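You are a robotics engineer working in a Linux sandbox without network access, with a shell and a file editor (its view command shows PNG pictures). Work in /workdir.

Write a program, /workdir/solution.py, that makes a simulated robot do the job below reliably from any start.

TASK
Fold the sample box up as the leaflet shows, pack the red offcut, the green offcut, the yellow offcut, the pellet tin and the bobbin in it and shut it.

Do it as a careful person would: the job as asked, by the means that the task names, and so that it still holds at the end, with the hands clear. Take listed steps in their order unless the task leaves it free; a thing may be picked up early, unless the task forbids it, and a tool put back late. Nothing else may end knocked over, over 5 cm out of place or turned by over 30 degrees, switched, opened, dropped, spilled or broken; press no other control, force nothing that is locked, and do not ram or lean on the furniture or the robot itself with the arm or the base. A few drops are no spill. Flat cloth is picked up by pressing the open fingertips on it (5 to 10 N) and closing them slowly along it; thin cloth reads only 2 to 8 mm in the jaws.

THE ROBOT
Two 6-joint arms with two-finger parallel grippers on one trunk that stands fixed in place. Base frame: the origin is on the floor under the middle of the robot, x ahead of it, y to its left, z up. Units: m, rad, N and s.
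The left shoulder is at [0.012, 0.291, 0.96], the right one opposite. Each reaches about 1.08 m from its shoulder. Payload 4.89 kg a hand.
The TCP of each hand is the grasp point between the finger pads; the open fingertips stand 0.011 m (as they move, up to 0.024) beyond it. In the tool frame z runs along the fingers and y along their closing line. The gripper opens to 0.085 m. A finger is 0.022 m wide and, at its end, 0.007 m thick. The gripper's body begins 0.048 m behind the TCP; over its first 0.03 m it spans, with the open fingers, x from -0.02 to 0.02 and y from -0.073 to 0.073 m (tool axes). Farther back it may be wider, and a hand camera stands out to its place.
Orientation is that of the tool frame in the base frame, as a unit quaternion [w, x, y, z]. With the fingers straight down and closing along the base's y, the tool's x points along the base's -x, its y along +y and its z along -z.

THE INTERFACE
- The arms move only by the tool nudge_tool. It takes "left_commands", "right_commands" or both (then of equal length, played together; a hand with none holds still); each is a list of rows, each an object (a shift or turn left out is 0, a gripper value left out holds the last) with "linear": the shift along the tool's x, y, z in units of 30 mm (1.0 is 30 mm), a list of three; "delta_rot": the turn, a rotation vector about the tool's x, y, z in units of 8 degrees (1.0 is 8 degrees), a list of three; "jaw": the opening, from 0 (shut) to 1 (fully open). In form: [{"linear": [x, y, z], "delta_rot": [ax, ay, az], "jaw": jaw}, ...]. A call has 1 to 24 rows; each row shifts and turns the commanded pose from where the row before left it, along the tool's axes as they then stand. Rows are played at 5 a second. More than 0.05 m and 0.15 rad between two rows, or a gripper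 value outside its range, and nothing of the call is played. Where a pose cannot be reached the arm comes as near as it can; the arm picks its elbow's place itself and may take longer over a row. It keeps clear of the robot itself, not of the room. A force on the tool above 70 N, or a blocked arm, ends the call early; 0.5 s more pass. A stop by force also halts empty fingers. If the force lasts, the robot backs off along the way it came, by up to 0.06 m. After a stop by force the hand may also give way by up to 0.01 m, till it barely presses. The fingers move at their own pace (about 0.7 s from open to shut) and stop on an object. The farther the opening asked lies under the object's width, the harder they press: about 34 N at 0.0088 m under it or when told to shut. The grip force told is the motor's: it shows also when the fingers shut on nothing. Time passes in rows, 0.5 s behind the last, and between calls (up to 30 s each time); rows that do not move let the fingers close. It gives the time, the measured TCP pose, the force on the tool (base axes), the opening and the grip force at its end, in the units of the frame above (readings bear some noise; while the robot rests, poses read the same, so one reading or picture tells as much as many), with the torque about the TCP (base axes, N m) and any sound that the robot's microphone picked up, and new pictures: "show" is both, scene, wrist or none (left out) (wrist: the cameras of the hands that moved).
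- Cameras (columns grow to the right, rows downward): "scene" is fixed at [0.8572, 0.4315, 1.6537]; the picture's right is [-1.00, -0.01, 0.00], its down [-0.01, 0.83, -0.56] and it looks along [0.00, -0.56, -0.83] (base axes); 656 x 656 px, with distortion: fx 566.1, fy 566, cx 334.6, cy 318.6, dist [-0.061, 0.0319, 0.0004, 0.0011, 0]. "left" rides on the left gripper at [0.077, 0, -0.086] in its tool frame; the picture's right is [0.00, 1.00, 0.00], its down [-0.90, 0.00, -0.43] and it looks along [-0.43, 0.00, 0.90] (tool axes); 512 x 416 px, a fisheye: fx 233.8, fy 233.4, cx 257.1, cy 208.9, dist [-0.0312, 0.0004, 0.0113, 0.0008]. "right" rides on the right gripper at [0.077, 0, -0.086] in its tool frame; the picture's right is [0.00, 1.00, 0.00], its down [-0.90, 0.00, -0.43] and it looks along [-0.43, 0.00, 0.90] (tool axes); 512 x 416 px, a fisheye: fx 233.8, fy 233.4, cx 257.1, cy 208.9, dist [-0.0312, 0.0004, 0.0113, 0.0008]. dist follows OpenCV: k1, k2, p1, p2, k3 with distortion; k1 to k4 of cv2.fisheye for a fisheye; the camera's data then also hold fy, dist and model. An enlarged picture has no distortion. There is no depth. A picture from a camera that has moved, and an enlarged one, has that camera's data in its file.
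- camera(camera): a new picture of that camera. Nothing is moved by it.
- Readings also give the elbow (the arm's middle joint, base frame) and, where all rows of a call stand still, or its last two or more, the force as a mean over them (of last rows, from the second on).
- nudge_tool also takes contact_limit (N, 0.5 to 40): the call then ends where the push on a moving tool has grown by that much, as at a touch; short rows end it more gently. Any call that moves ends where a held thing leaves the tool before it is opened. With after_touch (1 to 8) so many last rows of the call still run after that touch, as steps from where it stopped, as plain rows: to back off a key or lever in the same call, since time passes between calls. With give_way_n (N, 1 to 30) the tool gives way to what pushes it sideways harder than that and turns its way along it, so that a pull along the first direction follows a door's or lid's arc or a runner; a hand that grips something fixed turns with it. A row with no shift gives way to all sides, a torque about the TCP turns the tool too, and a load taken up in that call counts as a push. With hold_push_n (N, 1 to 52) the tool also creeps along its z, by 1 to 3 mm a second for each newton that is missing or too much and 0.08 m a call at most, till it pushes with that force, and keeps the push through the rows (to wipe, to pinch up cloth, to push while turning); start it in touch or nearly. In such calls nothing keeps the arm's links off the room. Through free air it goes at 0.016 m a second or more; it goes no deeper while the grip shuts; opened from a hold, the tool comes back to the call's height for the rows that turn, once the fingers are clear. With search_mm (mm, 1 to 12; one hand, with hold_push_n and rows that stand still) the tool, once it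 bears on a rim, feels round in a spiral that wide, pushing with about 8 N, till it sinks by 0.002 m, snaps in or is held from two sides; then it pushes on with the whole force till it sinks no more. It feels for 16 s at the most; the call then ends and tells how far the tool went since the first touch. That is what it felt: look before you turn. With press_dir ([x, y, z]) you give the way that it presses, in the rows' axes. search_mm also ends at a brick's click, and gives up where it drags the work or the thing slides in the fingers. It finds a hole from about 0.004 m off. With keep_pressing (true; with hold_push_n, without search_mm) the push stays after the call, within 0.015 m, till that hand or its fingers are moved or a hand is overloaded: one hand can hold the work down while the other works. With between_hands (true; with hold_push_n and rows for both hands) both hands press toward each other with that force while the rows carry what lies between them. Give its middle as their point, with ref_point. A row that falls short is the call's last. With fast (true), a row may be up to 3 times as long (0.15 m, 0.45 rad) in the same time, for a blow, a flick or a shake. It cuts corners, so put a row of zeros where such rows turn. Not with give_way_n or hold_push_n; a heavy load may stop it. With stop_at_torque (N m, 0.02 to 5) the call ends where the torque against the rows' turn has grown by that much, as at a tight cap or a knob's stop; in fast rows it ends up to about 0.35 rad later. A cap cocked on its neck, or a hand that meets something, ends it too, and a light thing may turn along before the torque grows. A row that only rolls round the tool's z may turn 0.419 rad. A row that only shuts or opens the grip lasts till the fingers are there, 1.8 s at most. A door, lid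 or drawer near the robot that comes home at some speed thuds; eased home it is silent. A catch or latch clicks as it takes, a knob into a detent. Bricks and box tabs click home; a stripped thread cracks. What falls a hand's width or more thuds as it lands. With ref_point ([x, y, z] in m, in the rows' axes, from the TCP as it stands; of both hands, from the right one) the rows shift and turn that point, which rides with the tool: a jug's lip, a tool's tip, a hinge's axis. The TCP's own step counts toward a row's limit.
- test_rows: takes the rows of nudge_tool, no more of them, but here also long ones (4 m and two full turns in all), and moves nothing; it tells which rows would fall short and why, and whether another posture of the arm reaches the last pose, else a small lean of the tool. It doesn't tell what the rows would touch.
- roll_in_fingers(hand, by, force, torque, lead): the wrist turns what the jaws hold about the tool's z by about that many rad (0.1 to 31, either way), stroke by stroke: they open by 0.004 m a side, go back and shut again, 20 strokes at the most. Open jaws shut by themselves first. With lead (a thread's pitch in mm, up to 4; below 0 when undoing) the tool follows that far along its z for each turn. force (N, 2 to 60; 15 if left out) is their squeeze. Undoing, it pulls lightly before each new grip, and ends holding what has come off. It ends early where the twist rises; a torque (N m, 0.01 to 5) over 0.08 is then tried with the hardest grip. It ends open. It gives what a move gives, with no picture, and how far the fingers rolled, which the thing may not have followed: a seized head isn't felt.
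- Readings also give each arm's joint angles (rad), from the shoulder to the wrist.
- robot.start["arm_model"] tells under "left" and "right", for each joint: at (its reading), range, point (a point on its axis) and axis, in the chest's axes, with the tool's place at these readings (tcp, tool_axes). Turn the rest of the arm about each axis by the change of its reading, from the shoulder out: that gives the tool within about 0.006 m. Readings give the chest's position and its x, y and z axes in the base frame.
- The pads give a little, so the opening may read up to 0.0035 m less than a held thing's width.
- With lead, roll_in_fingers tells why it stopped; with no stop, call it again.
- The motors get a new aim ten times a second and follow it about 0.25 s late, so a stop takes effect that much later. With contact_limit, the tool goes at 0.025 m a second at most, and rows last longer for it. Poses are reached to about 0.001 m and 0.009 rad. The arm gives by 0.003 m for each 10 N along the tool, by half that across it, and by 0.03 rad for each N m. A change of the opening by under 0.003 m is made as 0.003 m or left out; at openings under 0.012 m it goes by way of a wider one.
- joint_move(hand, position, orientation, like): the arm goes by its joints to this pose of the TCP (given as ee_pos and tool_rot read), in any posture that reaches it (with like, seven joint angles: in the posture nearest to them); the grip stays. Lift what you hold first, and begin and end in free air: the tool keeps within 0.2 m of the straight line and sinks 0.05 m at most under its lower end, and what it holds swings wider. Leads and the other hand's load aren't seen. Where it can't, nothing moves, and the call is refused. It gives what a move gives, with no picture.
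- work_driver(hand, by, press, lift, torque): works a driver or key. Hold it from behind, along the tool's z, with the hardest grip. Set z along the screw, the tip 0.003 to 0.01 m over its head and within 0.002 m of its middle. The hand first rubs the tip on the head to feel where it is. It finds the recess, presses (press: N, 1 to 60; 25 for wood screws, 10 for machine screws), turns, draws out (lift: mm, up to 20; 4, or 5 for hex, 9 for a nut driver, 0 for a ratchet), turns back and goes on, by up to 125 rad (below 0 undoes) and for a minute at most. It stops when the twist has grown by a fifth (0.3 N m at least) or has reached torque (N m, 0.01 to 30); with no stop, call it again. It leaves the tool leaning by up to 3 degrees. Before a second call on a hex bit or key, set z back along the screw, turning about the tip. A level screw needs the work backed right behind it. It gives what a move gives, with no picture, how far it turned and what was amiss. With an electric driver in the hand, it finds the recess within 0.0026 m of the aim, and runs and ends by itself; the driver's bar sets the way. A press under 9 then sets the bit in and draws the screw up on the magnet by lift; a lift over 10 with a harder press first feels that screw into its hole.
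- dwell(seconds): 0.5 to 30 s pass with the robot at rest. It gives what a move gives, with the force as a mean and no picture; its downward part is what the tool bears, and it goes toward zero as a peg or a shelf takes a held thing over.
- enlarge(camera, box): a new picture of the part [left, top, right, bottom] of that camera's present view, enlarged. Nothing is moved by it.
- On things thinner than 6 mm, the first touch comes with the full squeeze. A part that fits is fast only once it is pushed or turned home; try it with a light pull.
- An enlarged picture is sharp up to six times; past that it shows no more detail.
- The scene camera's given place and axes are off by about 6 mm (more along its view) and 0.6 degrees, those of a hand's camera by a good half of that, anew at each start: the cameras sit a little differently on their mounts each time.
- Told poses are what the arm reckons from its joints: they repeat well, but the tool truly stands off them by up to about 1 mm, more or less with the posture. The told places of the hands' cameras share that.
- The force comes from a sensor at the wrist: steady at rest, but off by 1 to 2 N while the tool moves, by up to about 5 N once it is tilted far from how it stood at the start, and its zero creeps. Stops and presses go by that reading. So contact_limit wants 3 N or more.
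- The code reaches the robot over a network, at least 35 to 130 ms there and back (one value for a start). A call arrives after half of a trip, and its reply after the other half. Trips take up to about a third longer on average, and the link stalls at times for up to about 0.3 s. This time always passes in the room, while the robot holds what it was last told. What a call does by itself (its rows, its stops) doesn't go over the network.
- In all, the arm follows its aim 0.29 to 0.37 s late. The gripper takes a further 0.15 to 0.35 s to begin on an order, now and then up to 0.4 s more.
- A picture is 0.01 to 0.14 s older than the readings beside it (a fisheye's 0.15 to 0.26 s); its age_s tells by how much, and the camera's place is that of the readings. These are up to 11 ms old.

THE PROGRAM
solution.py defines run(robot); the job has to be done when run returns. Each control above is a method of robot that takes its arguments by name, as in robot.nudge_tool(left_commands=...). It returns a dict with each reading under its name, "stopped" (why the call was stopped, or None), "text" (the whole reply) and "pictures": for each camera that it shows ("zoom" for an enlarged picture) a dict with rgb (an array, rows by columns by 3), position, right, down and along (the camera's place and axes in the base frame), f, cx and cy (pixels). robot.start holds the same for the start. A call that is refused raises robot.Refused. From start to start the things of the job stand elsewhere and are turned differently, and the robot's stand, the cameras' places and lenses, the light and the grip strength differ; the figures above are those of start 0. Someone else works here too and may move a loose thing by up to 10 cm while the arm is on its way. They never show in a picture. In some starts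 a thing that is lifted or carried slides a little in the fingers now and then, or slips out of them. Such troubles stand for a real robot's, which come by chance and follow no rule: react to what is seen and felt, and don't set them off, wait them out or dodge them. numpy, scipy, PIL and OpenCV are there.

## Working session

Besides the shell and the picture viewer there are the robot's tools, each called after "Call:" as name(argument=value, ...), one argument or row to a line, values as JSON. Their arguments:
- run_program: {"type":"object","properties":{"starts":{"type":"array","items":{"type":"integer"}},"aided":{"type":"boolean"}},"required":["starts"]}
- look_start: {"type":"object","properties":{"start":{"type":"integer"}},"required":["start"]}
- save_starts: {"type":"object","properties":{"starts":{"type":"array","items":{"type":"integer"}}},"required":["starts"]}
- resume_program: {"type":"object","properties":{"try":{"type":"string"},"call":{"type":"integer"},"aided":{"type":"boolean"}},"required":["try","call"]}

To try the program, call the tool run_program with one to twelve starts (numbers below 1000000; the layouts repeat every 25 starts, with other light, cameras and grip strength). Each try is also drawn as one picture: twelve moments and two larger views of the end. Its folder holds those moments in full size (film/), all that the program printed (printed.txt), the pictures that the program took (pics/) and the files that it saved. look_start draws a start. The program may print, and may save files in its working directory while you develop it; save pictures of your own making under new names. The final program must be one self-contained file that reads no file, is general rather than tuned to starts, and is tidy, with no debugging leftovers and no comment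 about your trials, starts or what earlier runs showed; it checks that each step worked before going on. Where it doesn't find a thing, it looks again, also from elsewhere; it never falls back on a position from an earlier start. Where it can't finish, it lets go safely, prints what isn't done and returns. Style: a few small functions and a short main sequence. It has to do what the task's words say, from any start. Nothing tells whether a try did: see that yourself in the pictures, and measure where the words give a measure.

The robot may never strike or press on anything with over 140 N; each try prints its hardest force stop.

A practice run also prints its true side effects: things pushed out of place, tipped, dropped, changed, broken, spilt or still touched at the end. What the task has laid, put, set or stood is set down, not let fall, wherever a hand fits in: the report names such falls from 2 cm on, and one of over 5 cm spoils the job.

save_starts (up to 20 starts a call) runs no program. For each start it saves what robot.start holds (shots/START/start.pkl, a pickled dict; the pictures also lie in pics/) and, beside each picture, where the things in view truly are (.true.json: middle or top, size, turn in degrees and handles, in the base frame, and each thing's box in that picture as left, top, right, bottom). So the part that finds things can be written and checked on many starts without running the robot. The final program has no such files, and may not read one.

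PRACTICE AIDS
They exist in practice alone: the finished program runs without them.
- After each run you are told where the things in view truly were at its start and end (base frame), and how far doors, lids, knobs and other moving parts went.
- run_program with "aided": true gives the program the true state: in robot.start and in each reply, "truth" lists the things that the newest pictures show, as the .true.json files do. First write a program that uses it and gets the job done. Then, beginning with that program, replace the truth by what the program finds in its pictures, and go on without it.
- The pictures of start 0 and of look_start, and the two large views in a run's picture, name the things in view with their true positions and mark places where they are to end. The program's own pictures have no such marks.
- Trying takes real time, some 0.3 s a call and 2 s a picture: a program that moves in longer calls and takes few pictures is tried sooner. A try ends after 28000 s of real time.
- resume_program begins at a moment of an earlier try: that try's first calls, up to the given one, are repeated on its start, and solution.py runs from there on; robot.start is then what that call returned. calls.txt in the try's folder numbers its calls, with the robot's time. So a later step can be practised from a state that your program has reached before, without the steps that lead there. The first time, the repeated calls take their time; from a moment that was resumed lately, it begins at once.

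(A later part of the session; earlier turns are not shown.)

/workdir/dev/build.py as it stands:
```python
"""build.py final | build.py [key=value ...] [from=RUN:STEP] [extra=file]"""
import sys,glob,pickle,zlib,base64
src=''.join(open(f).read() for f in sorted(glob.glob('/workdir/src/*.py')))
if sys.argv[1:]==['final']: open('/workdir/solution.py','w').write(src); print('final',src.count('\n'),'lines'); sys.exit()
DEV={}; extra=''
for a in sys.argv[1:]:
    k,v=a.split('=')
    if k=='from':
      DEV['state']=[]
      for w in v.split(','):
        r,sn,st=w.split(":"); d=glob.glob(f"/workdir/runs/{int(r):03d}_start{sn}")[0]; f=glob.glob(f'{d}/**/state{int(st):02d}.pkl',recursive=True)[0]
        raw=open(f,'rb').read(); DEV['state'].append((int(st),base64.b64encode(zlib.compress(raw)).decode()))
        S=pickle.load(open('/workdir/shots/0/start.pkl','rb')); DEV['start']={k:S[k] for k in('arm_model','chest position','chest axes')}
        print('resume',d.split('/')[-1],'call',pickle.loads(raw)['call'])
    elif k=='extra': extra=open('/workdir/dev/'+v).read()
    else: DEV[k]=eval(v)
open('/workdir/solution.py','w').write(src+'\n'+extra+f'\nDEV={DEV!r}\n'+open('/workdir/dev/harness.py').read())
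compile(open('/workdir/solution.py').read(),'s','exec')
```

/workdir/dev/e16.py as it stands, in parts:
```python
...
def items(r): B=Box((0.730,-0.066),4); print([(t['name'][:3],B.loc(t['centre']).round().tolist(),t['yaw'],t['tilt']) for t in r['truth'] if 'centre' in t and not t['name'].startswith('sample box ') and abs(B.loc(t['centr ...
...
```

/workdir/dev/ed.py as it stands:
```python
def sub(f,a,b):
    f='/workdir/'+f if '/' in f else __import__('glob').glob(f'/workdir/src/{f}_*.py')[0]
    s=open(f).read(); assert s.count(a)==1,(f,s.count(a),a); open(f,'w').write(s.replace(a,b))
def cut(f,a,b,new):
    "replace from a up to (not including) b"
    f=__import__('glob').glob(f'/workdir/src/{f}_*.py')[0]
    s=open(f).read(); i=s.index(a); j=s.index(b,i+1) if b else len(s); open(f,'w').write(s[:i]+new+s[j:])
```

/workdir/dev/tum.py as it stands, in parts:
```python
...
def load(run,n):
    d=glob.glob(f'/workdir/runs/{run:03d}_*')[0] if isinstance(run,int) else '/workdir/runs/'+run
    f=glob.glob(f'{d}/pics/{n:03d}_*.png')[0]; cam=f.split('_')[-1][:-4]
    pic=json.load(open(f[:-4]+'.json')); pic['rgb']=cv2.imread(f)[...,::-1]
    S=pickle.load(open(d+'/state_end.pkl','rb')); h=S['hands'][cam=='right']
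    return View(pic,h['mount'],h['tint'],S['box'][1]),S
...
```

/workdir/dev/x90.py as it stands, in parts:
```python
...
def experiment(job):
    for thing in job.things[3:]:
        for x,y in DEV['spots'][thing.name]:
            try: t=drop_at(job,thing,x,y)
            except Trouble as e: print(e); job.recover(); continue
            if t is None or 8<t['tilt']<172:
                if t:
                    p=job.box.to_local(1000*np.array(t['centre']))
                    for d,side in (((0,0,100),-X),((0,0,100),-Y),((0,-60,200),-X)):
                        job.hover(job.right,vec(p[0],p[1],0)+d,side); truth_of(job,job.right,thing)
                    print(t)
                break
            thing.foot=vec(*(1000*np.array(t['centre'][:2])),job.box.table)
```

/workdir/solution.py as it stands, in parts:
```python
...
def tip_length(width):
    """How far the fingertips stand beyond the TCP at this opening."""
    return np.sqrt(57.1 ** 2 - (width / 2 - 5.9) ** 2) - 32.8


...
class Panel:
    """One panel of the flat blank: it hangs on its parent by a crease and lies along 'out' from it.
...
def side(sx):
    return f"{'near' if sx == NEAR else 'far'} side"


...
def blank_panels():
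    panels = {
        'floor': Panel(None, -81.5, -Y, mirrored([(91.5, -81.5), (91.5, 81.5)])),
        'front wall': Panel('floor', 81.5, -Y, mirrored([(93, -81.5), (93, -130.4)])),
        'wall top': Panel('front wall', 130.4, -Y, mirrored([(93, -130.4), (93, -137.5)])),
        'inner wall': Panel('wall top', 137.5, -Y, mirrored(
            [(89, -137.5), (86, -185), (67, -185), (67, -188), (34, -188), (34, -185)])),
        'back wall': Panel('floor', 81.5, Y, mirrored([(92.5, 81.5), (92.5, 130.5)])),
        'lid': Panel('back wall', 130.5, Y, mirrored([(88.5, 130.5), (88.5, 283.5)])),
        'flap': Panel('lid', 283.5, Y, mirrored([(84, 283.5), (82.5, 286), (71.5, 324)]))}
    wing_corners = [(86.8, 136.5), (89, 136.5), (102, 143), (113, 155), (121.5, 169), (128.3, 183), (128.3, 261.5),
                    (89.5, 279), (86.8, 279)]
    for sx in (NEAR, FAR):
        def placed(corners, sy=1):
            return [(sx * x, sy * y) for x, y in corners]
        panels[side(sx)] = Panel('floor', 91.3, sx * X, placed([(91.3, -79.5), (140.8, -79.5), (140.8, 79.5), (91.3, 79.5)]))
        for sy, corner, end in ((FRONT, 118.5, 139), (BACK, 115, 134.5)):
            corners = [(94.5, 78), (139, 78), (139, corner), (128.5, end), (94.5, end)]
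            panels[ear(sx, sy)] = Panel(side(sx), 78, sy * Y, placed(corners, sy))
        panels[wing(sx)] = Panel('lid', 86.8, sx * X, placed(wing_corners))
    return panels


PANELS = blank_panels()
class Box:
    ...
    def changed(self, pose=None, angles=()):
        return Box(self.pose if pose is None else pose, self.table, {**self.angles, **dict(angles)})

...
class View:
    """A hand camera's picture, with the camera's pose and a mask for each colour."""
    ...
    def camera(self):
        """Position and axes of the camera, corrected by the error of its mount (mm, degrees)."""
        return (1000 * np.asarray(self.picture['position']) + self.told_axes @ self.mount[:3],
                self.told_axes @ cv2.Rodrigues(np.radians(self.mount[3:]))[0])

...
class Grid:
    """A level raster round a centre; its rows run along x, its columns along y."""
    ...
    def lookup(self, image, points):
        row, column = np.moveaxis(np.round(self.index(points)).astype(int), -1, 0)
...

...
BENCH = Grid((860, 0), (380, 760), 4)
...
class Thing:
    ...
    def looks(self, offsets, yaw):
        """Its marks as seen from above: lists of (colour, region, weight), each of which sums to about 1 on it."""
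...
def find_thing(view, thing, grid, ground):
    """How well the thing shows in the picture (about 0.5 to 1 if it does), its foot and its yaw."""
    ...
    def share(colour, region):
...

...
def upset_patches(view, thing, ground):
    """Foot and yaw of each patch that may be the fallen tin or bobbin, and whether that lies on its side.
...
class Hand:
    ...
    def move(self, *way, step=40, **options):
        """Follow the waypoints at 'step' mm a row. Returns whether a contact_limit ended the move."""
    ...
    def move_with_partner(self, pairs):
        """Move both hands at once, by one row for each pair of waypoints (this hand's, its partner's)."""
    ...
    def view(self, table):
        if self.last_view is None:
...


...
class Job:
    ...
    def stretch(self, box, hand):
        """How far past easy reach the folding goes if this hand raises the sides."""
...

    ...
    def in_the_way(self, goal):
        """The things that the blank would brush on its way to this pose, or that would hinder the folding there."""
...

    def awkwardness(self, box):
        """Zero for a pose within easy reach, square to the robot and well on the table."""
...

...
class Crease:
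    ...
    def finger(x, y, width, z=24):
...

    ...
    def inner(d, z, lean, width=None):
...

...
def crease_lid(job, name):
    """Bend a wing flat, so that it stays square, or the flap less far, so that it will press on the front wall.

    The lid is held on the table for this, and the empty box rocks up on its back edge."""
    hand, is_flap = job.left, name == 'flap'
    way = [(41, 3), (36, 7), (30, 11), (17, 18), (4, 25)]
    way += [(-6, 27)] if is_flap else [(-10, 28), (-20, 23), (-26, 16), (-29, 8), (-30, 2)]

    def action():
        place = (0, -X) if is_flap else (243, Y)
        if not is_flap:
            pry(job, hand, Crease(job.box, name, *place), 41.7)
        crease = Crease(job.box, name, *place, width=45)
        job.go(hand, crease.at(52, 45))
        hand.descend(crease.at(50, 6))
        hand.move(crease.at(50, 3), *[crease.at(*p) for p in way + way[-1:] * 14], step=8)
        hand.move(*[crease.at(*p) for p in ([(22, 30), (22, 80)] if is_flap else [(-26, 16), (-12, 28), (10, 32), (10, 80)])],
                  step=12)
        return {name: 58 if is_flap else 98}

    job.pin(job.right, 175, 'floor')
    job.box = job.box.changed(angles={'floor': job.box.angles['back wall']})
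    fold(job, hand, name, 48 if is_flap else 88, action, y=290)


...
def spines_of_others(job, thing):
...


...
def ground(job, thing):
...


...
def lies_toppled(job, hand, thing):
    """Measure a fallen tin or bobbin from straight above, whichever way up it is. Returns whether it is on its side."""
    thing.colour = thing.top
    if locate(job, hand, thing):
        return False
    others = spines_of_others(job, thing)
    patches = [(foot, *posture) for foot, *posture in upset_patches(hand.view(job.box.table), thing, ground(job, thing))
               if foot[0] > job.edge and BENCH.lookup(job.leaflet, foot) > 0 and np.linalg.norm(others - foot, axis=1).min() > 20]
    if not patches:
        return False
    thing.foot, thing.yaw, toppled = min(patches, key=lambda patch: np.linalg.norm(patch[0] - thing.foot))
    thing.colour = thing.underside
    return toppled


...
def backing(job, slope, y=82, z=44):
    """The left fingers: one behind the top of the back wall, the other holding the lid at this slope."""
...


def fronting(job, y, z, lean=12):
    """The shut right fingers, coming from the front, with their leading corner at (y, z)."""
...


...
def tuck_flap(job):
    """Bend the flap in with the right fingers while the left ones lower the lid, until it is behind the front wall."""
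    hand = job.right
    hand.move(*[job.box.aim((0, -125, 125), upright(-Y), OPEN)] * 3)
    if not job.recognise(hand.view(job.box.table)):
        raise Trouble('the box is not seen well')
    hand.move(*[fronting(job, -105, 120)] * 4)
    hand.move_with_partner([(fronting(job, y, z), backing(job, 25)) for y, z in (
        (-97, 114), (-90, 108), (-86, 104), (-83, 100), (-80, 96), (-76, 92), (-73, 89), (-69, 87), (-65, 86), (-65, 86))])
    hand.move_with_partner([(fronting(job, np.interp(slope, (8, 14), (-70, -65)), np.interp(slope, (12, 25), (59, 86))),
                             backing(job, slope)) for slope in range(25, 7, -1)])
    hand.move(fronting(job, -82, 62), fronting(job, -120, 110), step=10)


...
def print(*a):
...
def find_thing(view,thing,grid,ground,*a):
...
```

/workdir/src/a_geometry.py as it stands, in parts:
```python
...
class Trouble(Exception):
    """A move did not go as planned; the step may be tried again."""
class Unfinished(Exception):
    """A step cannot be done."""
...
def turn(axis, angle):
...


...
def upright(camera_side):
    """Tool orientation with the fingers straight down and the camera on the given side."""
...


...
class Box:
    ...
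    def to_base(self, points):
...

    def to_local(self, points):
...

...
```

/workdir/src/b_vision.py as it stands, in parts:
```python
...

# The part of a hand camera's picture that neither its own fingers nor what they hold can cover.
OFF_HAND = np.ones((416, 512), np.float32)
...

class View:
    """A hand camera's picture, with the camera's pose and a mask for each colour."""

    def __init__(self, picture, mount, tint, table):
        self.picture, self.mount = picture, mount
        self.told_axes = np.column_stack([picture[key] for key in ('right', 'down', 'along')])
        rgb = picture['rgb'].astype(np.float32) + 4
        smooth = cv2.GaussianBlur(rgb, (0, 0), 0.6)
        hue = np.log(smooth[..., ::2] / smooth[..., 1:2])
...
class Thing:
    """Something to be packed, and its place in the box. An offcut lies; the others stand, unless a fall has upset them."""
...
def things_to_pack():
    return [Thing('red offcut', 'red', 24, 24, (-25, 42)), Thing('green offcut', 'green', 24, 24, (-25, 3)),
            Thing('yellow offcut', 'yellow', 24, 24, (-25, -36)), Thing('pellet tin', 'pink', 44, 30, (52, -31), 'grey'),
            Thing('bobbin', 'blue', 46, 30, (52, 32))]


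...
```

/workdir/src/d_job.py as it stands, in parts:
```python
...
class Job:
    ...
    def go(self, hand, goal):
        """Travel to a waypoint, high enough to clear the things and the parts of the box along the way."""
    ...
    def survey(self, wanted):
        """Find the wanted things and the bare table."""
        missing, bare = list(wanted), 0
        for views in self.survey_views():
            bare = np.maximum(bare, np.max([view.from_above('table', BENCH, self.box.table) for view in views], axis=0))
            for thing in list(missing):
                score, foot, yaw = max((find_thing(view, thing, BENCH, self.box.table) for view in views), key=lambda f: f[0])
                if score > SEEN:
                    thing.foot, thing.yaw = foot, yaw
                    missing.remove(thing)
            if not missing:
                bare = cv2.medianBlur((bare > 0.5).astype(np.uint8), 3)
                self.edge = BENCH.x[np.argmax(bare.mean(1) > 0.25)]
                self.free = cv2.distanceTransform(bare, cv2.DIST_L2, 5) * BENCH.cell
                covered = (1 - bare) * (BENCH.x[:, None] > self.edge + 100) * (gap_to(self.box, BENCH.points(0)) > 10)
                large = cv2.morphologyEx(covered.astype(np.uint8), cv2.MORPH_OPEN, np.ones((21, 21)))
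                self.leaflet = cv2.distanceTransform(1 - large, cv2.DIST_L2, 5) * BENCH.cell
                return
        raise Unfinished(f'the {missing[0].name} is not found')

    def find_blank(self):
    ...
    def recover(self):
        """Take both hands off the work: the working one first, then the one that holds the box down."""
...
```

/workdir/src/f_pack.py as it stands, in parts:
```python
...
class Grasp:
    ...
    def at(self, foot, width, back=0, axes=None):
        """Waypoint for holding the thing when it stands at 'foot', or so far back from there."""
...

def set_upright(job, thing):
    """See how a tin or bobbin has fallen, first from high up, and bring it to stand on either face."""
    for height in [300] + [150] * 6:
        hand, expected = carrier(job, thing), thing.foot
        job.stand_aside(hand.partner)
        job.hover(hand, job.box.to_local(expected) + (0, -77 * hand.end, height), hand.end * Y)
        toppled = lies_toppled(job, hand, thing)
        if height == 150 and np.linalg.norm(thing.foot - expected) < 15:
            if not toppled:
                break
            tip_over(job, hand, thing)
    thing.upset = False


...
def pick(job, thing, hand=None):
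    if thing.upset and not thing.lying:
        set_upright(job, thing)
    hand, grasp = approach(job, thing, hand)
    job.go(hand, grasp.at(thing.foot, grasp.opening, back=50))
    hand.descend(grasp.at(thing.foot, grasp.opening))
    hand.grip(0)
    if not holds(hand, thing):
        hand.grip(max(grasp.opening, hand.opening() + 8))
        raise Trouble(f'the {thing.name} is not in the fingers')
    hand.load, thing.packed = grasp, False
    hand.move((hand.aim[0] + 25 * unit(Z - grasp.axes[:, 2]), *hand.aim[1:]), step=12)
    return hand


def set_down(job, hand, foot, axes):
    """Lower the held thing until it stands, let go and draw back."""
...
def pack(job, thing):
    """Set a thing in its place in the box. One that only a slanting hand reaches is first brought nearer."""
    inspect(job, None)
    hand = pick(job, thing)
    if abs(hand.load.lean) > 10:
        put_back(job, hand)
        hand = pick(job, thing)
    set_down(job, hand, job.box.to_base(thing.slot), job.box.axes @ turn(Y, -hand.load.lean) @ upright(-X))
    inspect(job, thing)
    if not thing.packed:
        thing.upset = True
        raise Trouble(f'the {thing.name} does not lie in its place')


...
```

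View /workdir/runs/095_start3/film.png

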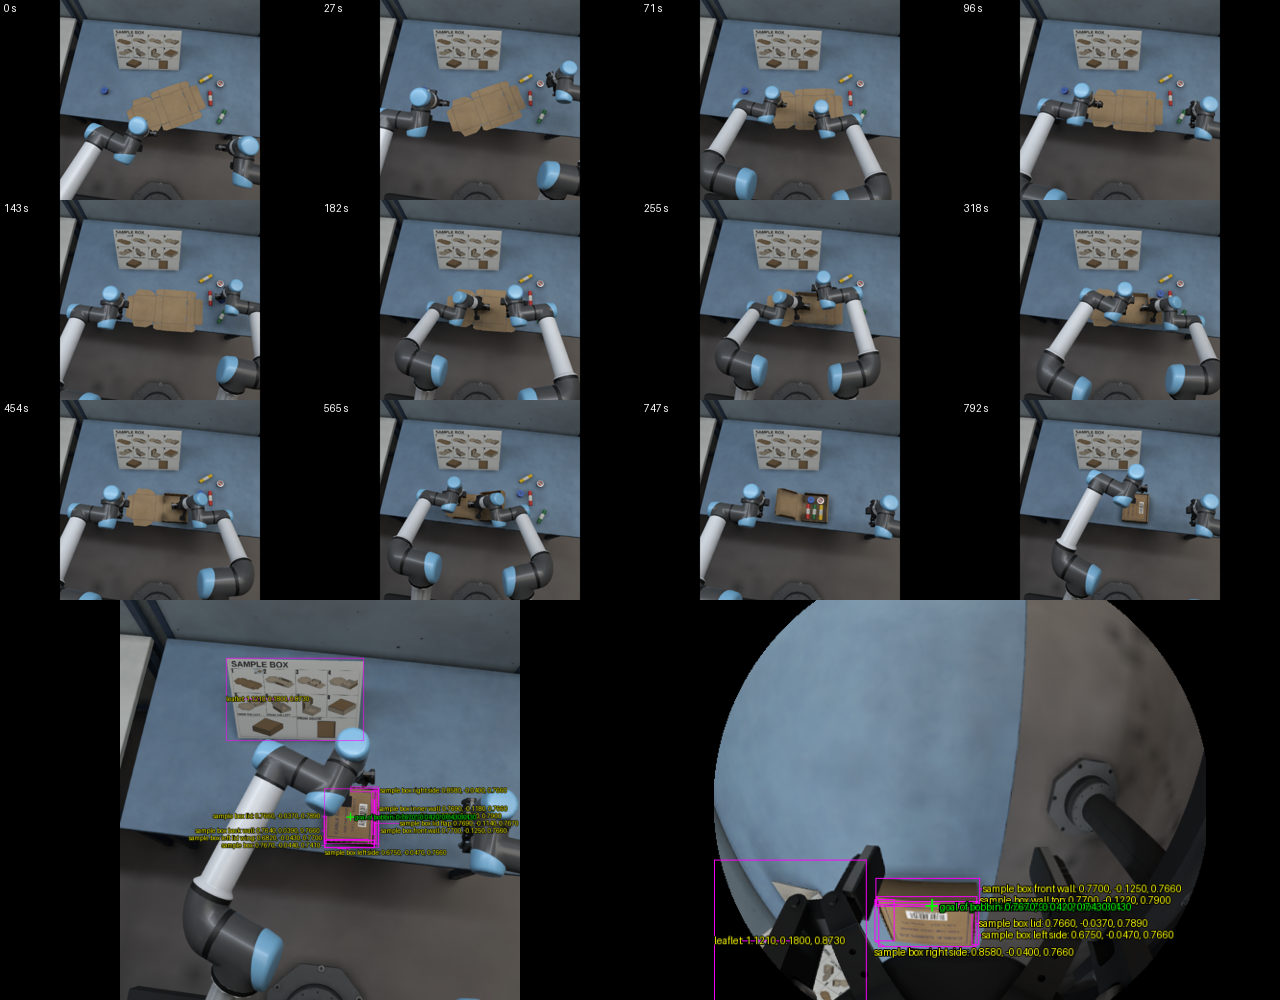

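```bash
cd /workdir && cp -r src dev/keep/src_v5 && python3 - <<'EOF'
exec(open('/workdir/dev/ed.py').read())
sub('b',"""Thing('pellet tin', 'pink', 44, 30, (52, -31), 'grey'),
            Thing('bobbin', 'blue', 46, 30, (52, 32))]""","""Thing('pellet tin', 'pink', 44, 30, (52, 33), 'grey'),
            Thing('bobbin', 'blue', 46, 30, (52, -30))]""")
cut('b',"# The part of a hand camera's picture","class View:",'''def off_hand_mask():
    """The part of a hand camera's picture that neither its own fingers nor what they hold can cover."""
    mask = np.ones((416, 512), np.float32)
    outline = (0, 195), (45, 205), (70, 228), (100, 228), (135, 275), (215, 280), (260, 420), (0, 420)
    for sign in (-1, 1):
        cv2.fillPoly(mask, [np.array([(257 + sign * u, v) for u, v in outline])], 0)
    return mask


OFF_HAND = off_hand_mask()


''')
sub('d',"""        raise Unfinished(f'the {missing[0].name} is not found')
""","""        for thing in missing:
            thing.upset = thing.foot is not None
        raise Trouble(f'the {missing[0].name} is not found')
""")
sub('d',"""    job.recover()
    job.survey(job.things)
""","""    job.recover()
    for thing in job.things:
        set_upright(job, thing)
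    job.survey(job.things)
""")
sub('f',"""    for height in [300] + [150] * 6:
""","""    if thing.lying or not thing.upset:
        return
    for height in [300] + [150] * 6:
""")
sub('f',"""    if thing.upset and not thing.lying:
        set_upright(job, thing)
""","""    set_upright(job, thing)
""")
sub('f','''    """Set a thing in its place in the box. One that only a slanting hand reaches is first brought nearer."""
''','''    """Set a thing in its place in the box, straight from the front so that it does not pass over those packed before.

    One that only a slanting hand reaches is first brought nearer."""
''')
sub('f',"""    set_down(job, hand, job.box.to_base(thing.slot), job.box.axes @ turn(Y, -hand.load.lean) @ upright(-X))
""","""    axes = job.box.axes @ turn(Y, -hand.load.lean) @ upright(-X)
    if job.box.to_local(thing.foot)[1] < -120:
        job.go(hand, hand.load.at(job.box.to_base((thing.slot[0], -120, 76)), 0, axes=axes))
    set_down(job, hand, job.box.to_base(thing.slot), axes)
""")
EOF
cat dev/ed.py; grep -n "OFF_HAND" -A1 -B3 src/b_vision.py | head -40; awk 'length>125' src/*.py | wc -l; awk 'length>120' src/*.py | wc -l
```

```text
def sub(f,a,b):
    f='/workdir/'+f if '/' in f else __import__('glob').glob(f'/workdir/src/{f}_*.py')[0]
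    s=open(f).read(); assert s.count(a)==1,(f,s.count(a),a); open(f,'w').write(s.replace(a,b))
def cut(f,a,b,new):
    "replace from a up to (not including) b"
    f=__import__('glob').glob(f'/workdir/src/{f}_*.py')[0]
    s=open(f).read(); i=s.index(a); j=s.index(b,i+1) if b else len(s); open(f,'w').write(s[:i]+new+s[j:])
14-    return mask
15-
16-
17:OFF_HAND = off_hand_mask()
18-
--
33-        self.mask['white'] = self.mask['grey'] * (smooth[..., 1] > 0.75 * np.percentile(smooth[..., 1][lit], 75))
34-        self.mask['pink'] = self.pink(hue - self.tint, lit)
35-        self.mask['spool'] = np.maximum(self.mask['blue'], hue[..., 0] - self.tint[0] > 0.6)
36:        self.ground = self.mask['table'] + self.mask['grey'] * OFF_HAND
37-        self.warmth = (rgb[..., 0] / np.exp(self.tint[0]) - rgb[..., 2] / np.exp(self.tint[1])).astype(np.float32)
--
94-        inside, near, around = (change(covered, np.ones((size, size))) for change, size in (
95-            (cv2.erode, 5), (cv2.dilate, 5), (cv2.dilate, 41)))
96-        card = self.mask['card']
97:        return ((self.mask['table'] * inside * OFF_HAND).sum() + (card * (around - near)).sum()) / ((card * covered).sum() + 1)
98-
9
22
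```

```bash
cd /workdir && awk 'length>120 {print FILENAME":"FNR": "$0}' src/*.py
```

```text
src/a_geometry.py:122:         panels[side(sx)] = Panel('floor', 91.3, sx * X, placed([(91.3, -79.5), (140.8, -79.5), (140.8, 79.5), (91.3, 79.5)]))
src/b_vision.py:97:         return ((self.mask['table'] * inside * OFF_HAND).sum() + (card * (around - near)).sum()) / ((card * covered).sum() + 1)
src/b_vision.py:212:     """Something to be packed, and its place in the box. An offcut lies; the others stand, unless a fall has upset them."""
src/b_vision.py:237:             return [[('grey', radius < 20, 1), ('card', radius < 20, -1), ('table', radius < 20, -1), ('grey', ring, -2)]]
src/b_vision.py:257:         marks = [sum(weight * share(colour, region) for colour, region, weight in mark) for mark in thing.looks(window, yaw)]
src/c_hand.py:90:             count = max(1, int(np.ceil(max(np.linalg.norm(goal - position) / step, np.linalg.norm(swing) / 0.14) - 1e-6)))
src/c_hand.py:103:             self.reply = self.partner.reply = self.robot.nudge_tool(**{f'{self.name}_commands': [p[0] for p in part]}, **options)
src/c_hand.py:126:             reply = self.robot.nudge_tool(**{f'{h.name}_commands': [p[0] for p in plan] for h, plan in zip(hands, plans)})
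src/c_hand.py:171:             self.last_view = View(self.robot.camera(camera=self.name)['pictures'][self.name], self.mount, self.tint, table)
src/d_job.py:57:         loose = [name for name, angle in self.box.angles.items() if (angle or name in creases) and name not in self.firm]
src/d_job.py:94:                 score, foot, yaw = max((find_thing(view, thing, BENCH, self.box.table) for view in views), key=lambda f: f[0])
src/d_job.py:167:         poses = [self.box.changed(pose) for pose in product(range(690, 790, 10), range(-130, 131, 10), range(-10, 11, 5))]
src/d_job.py:173:         """Fingertips over this hand's end of the blank, a share of the way to the goal; far out, the hand leans back."""
src/d_job.py:195:             way = [(share, -3) for share in (0, *np.linspace(0, end, int(distance / 9) + 2), end)] + [(end, 25), (end, 60)]
src/e_fold.py:79:         hand.move(*[finger(*p) for p in [(55, 42, 45)] * 2 + [(44, 42, 50), (43, 20, 50), (43, 20, 50), (58, 20, 50)]], step=8)
src/e_fold.py:154:     hand.move(*[inner(*p) for p in ((-34, 35, 22), (-30, 28, 15), (-25, 23, 9), (-27, 15, 5), (-29, 8, 0), (-29, 4, 0))], step=4)
src/e_fold.py:227:         hand.move(*[crease.at(*p) for p in ([(22, 30), (22, 80)] if is_flap else [(-26, 16), (-12, 28), (10, 32), (10, 80)])],
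src/f_pack.py:15:         return foot + Z * self.thing.height / 2 + axes[:, 2] * (self.depth - tip_length(self.thing.width) - back), axes, width
src/f_pack.py:25:         gaps = np.minimum((np.linalg.norm(middles[:, None] - points, axis=2) - radii).min(1), BENCH.lookup(job.leaflet, middles))
src/f_pack.py:69:     score, foot, yaw = find_thing(hand.view(job.box.table), thing, Grid(thing.foot[:2], (150, 150), 2), ground(job, thing))
src/f_pack.py:95:                if foot[0] > job.edge and BENCH.lookup(job.leaflet, foot) > 0 and np.linalg.norm(others - foot, axis=1).min() > 20]
src/g_shut.py:47:         (-97, 114), (-90, 108), (-86, 104), (-83, 100), (-80, 96), (-76, 92), (-73, 89), (-69, 87), (-65, 86), (-65, 86))])
```

```bash
cd /workdir && python3 - <<'EOF'
exec(open('/workdir/dev/ed.py').read())
sub('a',"""        panels[side(sx)] = Panel('floor', 91.3, sx * X, placed([(91.3, -79.5), (140.8, -79.5), (140.8, 79.5), (91.3, 79.5)]))
""","""        panels[side(sx)] = Panel('floor', 91.3, sx * X, placed(side_corners))
""")
sub('a',"""    wing_corners = [""","""    side_corners = [(91.3, -79.5), (140.8, -79.5), (140.8, 79.5), (91.3, 79.5)]
    wing_corners = [""")
sub('b',"""        card = self.mask['card']
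        return ((self.mask['table'] * inside * OFF_HAND).sum() + (card * (around - near)).sum()) / ((card * covered).sum() + 1)
""","""        card, table = self.mask['card'], self.mask['table'] * OFF_HAND
        return ((table * inside).sum() + (card * (around - near)).sum()) / ((card * covered).sum() + 1)
""")
sub('b','''    """Something to be packed, and its place in the box. An offcut lies; the others stand, unless a fall has upset them."""''',
 '''    """Something to be packed, and its place in the box. An offcut lies; the others stand, unless they are upset."""''')
sub('b',"""            return [[('grey', radius < 20, 1), ('card', radius < 20, -1), ('table', radius < 20, -1), ('grey', ring, -2)]]
""","""            face = radius < 20
            return [[('grey', face, 1), ('card', face, -1), ('table', face, -1), ('grey', ring, -2)]]
""")
sub('b',"""        marks = [sum(weight * share(colour, region) for colour, region, weight in mark) for mark in thing.looks(window, yaw)]
""","""        marks = [sum(weight * share(colour, region) for colour, region, weight in mark)
                 for mark in thing.looks(window, yaw)]
""")
sub('c',"""            count = max(1, int(np.ceil(max(np.linalg.norm(goal - position) / step, np.linalg.norm(swing) / 0.14) - 1e-6)))
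""","""            length = max(np.linalg.norm(goal - position) / step, np.linalg.norm(swing) / 0.14)
            count = max(1, int(np.ceil(length - 1e-6)))
""")
sub('c',"""            self.reply = self.partner.reply = self.robot.nudge_tool(**{f'{self.name}_commands': [p[0] for p in part]}, **options)
""","""            commands = {f'{self.name}_commands': [p[0] for p in part]}
            self.reply = self.partner.reply = self.robot.nudge_tool(**commands, **options)
""")
sub('c',"""            reply = self.robot.nudge_tool(**{f'{h.name}_commands': [p[0] for p in plan] for h, plan in zip(hands, plans)})
""","""            commands = {f'{hand.name}_commands': [p[0] for p in plan] for hand, plan in zip(hands, plans)}
            reply = self.robot.nudge_tool(**commands)
""")
sub('c',"""            self.last_view = View(self.robot.camera(camera=self.name)['pictures'][self.name], self.mount, self.tint, table)
""","""            picture = self.robot.camera(camera=self.name)['pictures'][self.name]
            self.last_view = View(picture, self.mount, self.tint, table)
""")
sub('d',"""        loose = [name for name, angle in self.box.angles.items() if (angle or name in creases) and name not in self.firm]
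""","""        loose = [name for name in PANELS if (self.box.angles[name] or name in creases) and name not in self.firm]
""")
sub('d',"""                score, foot, yaw = max((find_thing(view, thing, BENCH, self.box.table) for view in views), key=lambda f: f[0])
""","""                finds = [find_thing(view, thing, BENCH, self.box.table) for view in views]
                score, foot, yaw = max(finds, key=lambda find: find[0])
""")
sub('d',"""        poses = [self.box.changed(pose) for pose in product(range(690, 790, 10), range(-130, 131, 10), range(-10, 11, 5))]
        return min(poses + [self.box], key=lambda box: self.awkwardness(box) + 100 * len(self.in_the_way(box))
                   + 0.2 * np.linalg.norm((box.pose - self.box.pose) * (1, 1, 3))
                   + 0.5 * min(self.stretch(box, hand) for hand in self.hands))
""","""        \"\"\"Where to fold the blank: within easy reach, with little sliding and few things in the way.\"\"\"
        def cost(box):
            return (self.awkwardness(box) + 100 * len(self.in_the_way(box))
                    + 0.2 * np.linalg.norm((box.pose - self.box.pose) * (1, 1, 3))
                    + 0.5 * min(self.stretch(box, hand) for hand in self.hands))

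        poses = product(range(690, 790, 10), range(-130, 131, 10), range(-10, 11, 5))
        return min([*map(self.box.changed, poses), self.box], key=cost)
""")
sub('d','''        """Fingertips over this hand's end of the blank, a share of the way to the goal; far out, the hand leans back."""''',
 '''        """Fingertips over this hand's end of the blank, a share of the way to the goal; far out, it leans back."""''')
sub('d',"""            way = [(share, -3) for share in (0, *np.linspace(0, end, int(distance / 9) + 2), end)] + [(end, 25), (end, 60)]
""","""            shares = 0, *np.linspace(0, end, int(distance / 9) + 2), end
            way = [(share, -3) for share in shares] + [(end, 25), (end, 60)]
""")
sub('e',"""        hand.move(*[finger(*p) for p in [(55, 42, 45)] * 2 + [(44, 42, 50), (43, 20, 50), (43, 20, 50), (58, 20, 50)]], step=8)
""","""        way_out = [(55, 42, 45)] * 2 + [(44, 42, 50), (43, 20, 50), (43, 20, 50), (58, 20, 50)]
        hand.move(*[finger(*p) for p in way_out], step=8)
""")
sub('e',"""    hand.move(*[inner(*p) for p in ((-34, 35, 22), (-30, 28, 15), (-25, 23, 9), (-27, 15, 5), (-29, 8, 0), (-29, 4, 0))], step=4)
""","""    way_down = (-34, 35, 22), (-30, 28, 15), (-25, 23, 9), (-27, 15, 5), (-29, 8, 0), (-29, 4, 0)
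    hand.move(*[inner(*p) for p in way_down], step=4)
""")
sub('e',"""        hand.move(*[crease.at(*p) for p in ([(22, 30), (22, 80)] if is_flap else [(-26, 16), (-12, 28), (10, 32), (10, 80)])],
                  step=12)
""","""        hand.move(*[crease.at(*p) for p in way_out], step=12)
""")
sub('e',"""(-29, 8), (-30, 2)]
""","""(-29, 8), (-30, 2)]
    way_out = [(22, 30), (22, 80)] if is_flap else [(-26, 16), (-12, 28), (10, 32), (10, 80)]
""")
sub('f',"""        return foot + Z * self.thing.height / 2 + axes[:, 2] * (self.depth - tip_length(self.thing.width) - back), axes, width
""","""        middle = foot + Z * self.thing.height / 2
        return middle + axes[:, 2] * (self.depth - tip_length(self.thing.width) - back), axes, width
""")
sub('f',"""        gaps = np.minimum((np.linalg.norm(middles[:, None] - points, axis=2) - radii).min(1), BENCH.lookup(job.leaflet, middles))
""","""        gaps = (np.linalg.norm(middles[:, None] - points, axis=2) - radii).min(1)
        gaps = np.minimum(gaps, BENCH.lookup(job.leaflet, middles))
""")
sub('f',"""    score, foot, yaw = find_thing(hand.view(job.box.table), thing, Grid(thing.foot[:2], (150, 150), 2), ground(job, thing))
""","""    around = Grid(thing.foot[:2], (150, 150), 2)
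    score, foot, yaw = find_thing(hand.view(job.box.table), thing, around, ground(job, thing))
""")
sub('f',"""    others = spines_of_others(job, thing)
    patches = [(foot, *posture) for foot, *posture in upset_patches(hand.view(job.box.table), thing, ground(job, thing))
               if foot[0] > job.edge and BENCH.lookup(job.leaflet, foot) > 0 and np.linalg.norm(others - foot, axis=1).min() > 20]
""","""    view, others = hand.view(job.box.table), spines_of_others(job, thing)
    patches = [(foot, yaw, toppled) for foot, yaw, toppled in upset_patches(view, thing, ground(job, thing))
               if foot[0] > job.edge and BENCH.lookup(job.leaflet, foot) > 0
               and np.linalg.norm(others - foot, axis=1).min() > 20]
""")
sub('g',"""    hand.move_with_partner([(fronting(job, y, z), backing(job, 25)) for y, z in (
        (-97, 114), (-90, 108), (-86, 104), (-83, 100), (-80, 96), (-76, 92), (-73, 89), (-69, 87), (-65, 86), (-65, 86))])
""","""    way_in = [(-97, 114), (-90, 108), (-86, 104), (-83, 100), (-80, 96), (-76, 92), (-73, 89), (-69, 87), (-65, 86)]
    hand.move_with_partner([(fronting(job, y, z), backing(job, 25)) for y, z in way_in + way_in[-1:]])
""")
EOF
awk 'length>120 {print FILENAME":"FNR": "$0}' src/*.py; python3 dev/build.py final; python3 - <<'EOF'
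import ast,sys
src=open('/workdir/solution.py').read(); t=ast.parse(src)
names=[n.id for n in ast.walk(t) if isinstance(n,ast.Name) and isinstance(n.ctx,ast.Load)]+[n.attr for n in ast.walk(t) if isinstance(n,ast.Attribute) and isinstance(n.ctx,ast.Load)]
for n in ast.walk(t):
    if isinstance(n,(ast.FunctionDef,ast.ClassDef)) and n.name not in names and not n.name.startswith('__'): print('unused def',n.name)
    if isinstance(n,ast.Attribute) and isinstance(n.ctx,ast.Store) and n.attr not in names: print('unused attr',n.attr)
    if isinstance(n,ast.FunctionDef):
        loads={m.id for m in ast.walk(n) if isinstance(m,ast.Name) and isinstance(m.ctx,ast.Load)}
        for m in ast.walk(n):
            if isinstance(m,ast.Name) and isinstance(m.ctx,ast.Store) and m.id not in loads and m.id!='_': print('unused local',n.name,m.id)
        for a in n.args.args:
            if a.arg not in loads and a.arg!='self': print('unused arg',n.name,a.arg)
# undefined globals
import builtins,symtable
mod={}; exec(compile(src,'s','exec'),mod)
def walk(tab):
    for s in tab.get_symbols():
        if s.is_global() and s.is_referenced() and s.get_name() not in mod and not hasattr(builtins,s.get_name()): print('undefined',tab.get_name(),s.get_name())
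    for c in tab.get_children(): walk(c)
walk(symtable.symtable(src,'s','exec'))
print(sorted(((n.end_lineno-n.lineno+1,n.name) for n in ast.walk(t) if isinstance(n,ast.FunctionDef)),reverse=True)[:12])
EOF
```

```text
final 1519 lines
unused def run
[(30, 'find_thing'), (29, 'raise_back_wall'), (28, 'fit_box'), (25, 'edge_matches'), (23, 'move'), (23, 'crease_lid'), (22, 'survey'), (22, 'blank_panels'), (21, 'turn_ear'), (20, 'choose_grasp'), (19, 'travel'), (19, 'square_sides')]
```

```bash
cd /workdir && python3 dev/build.py
```

```text
(no output)
```

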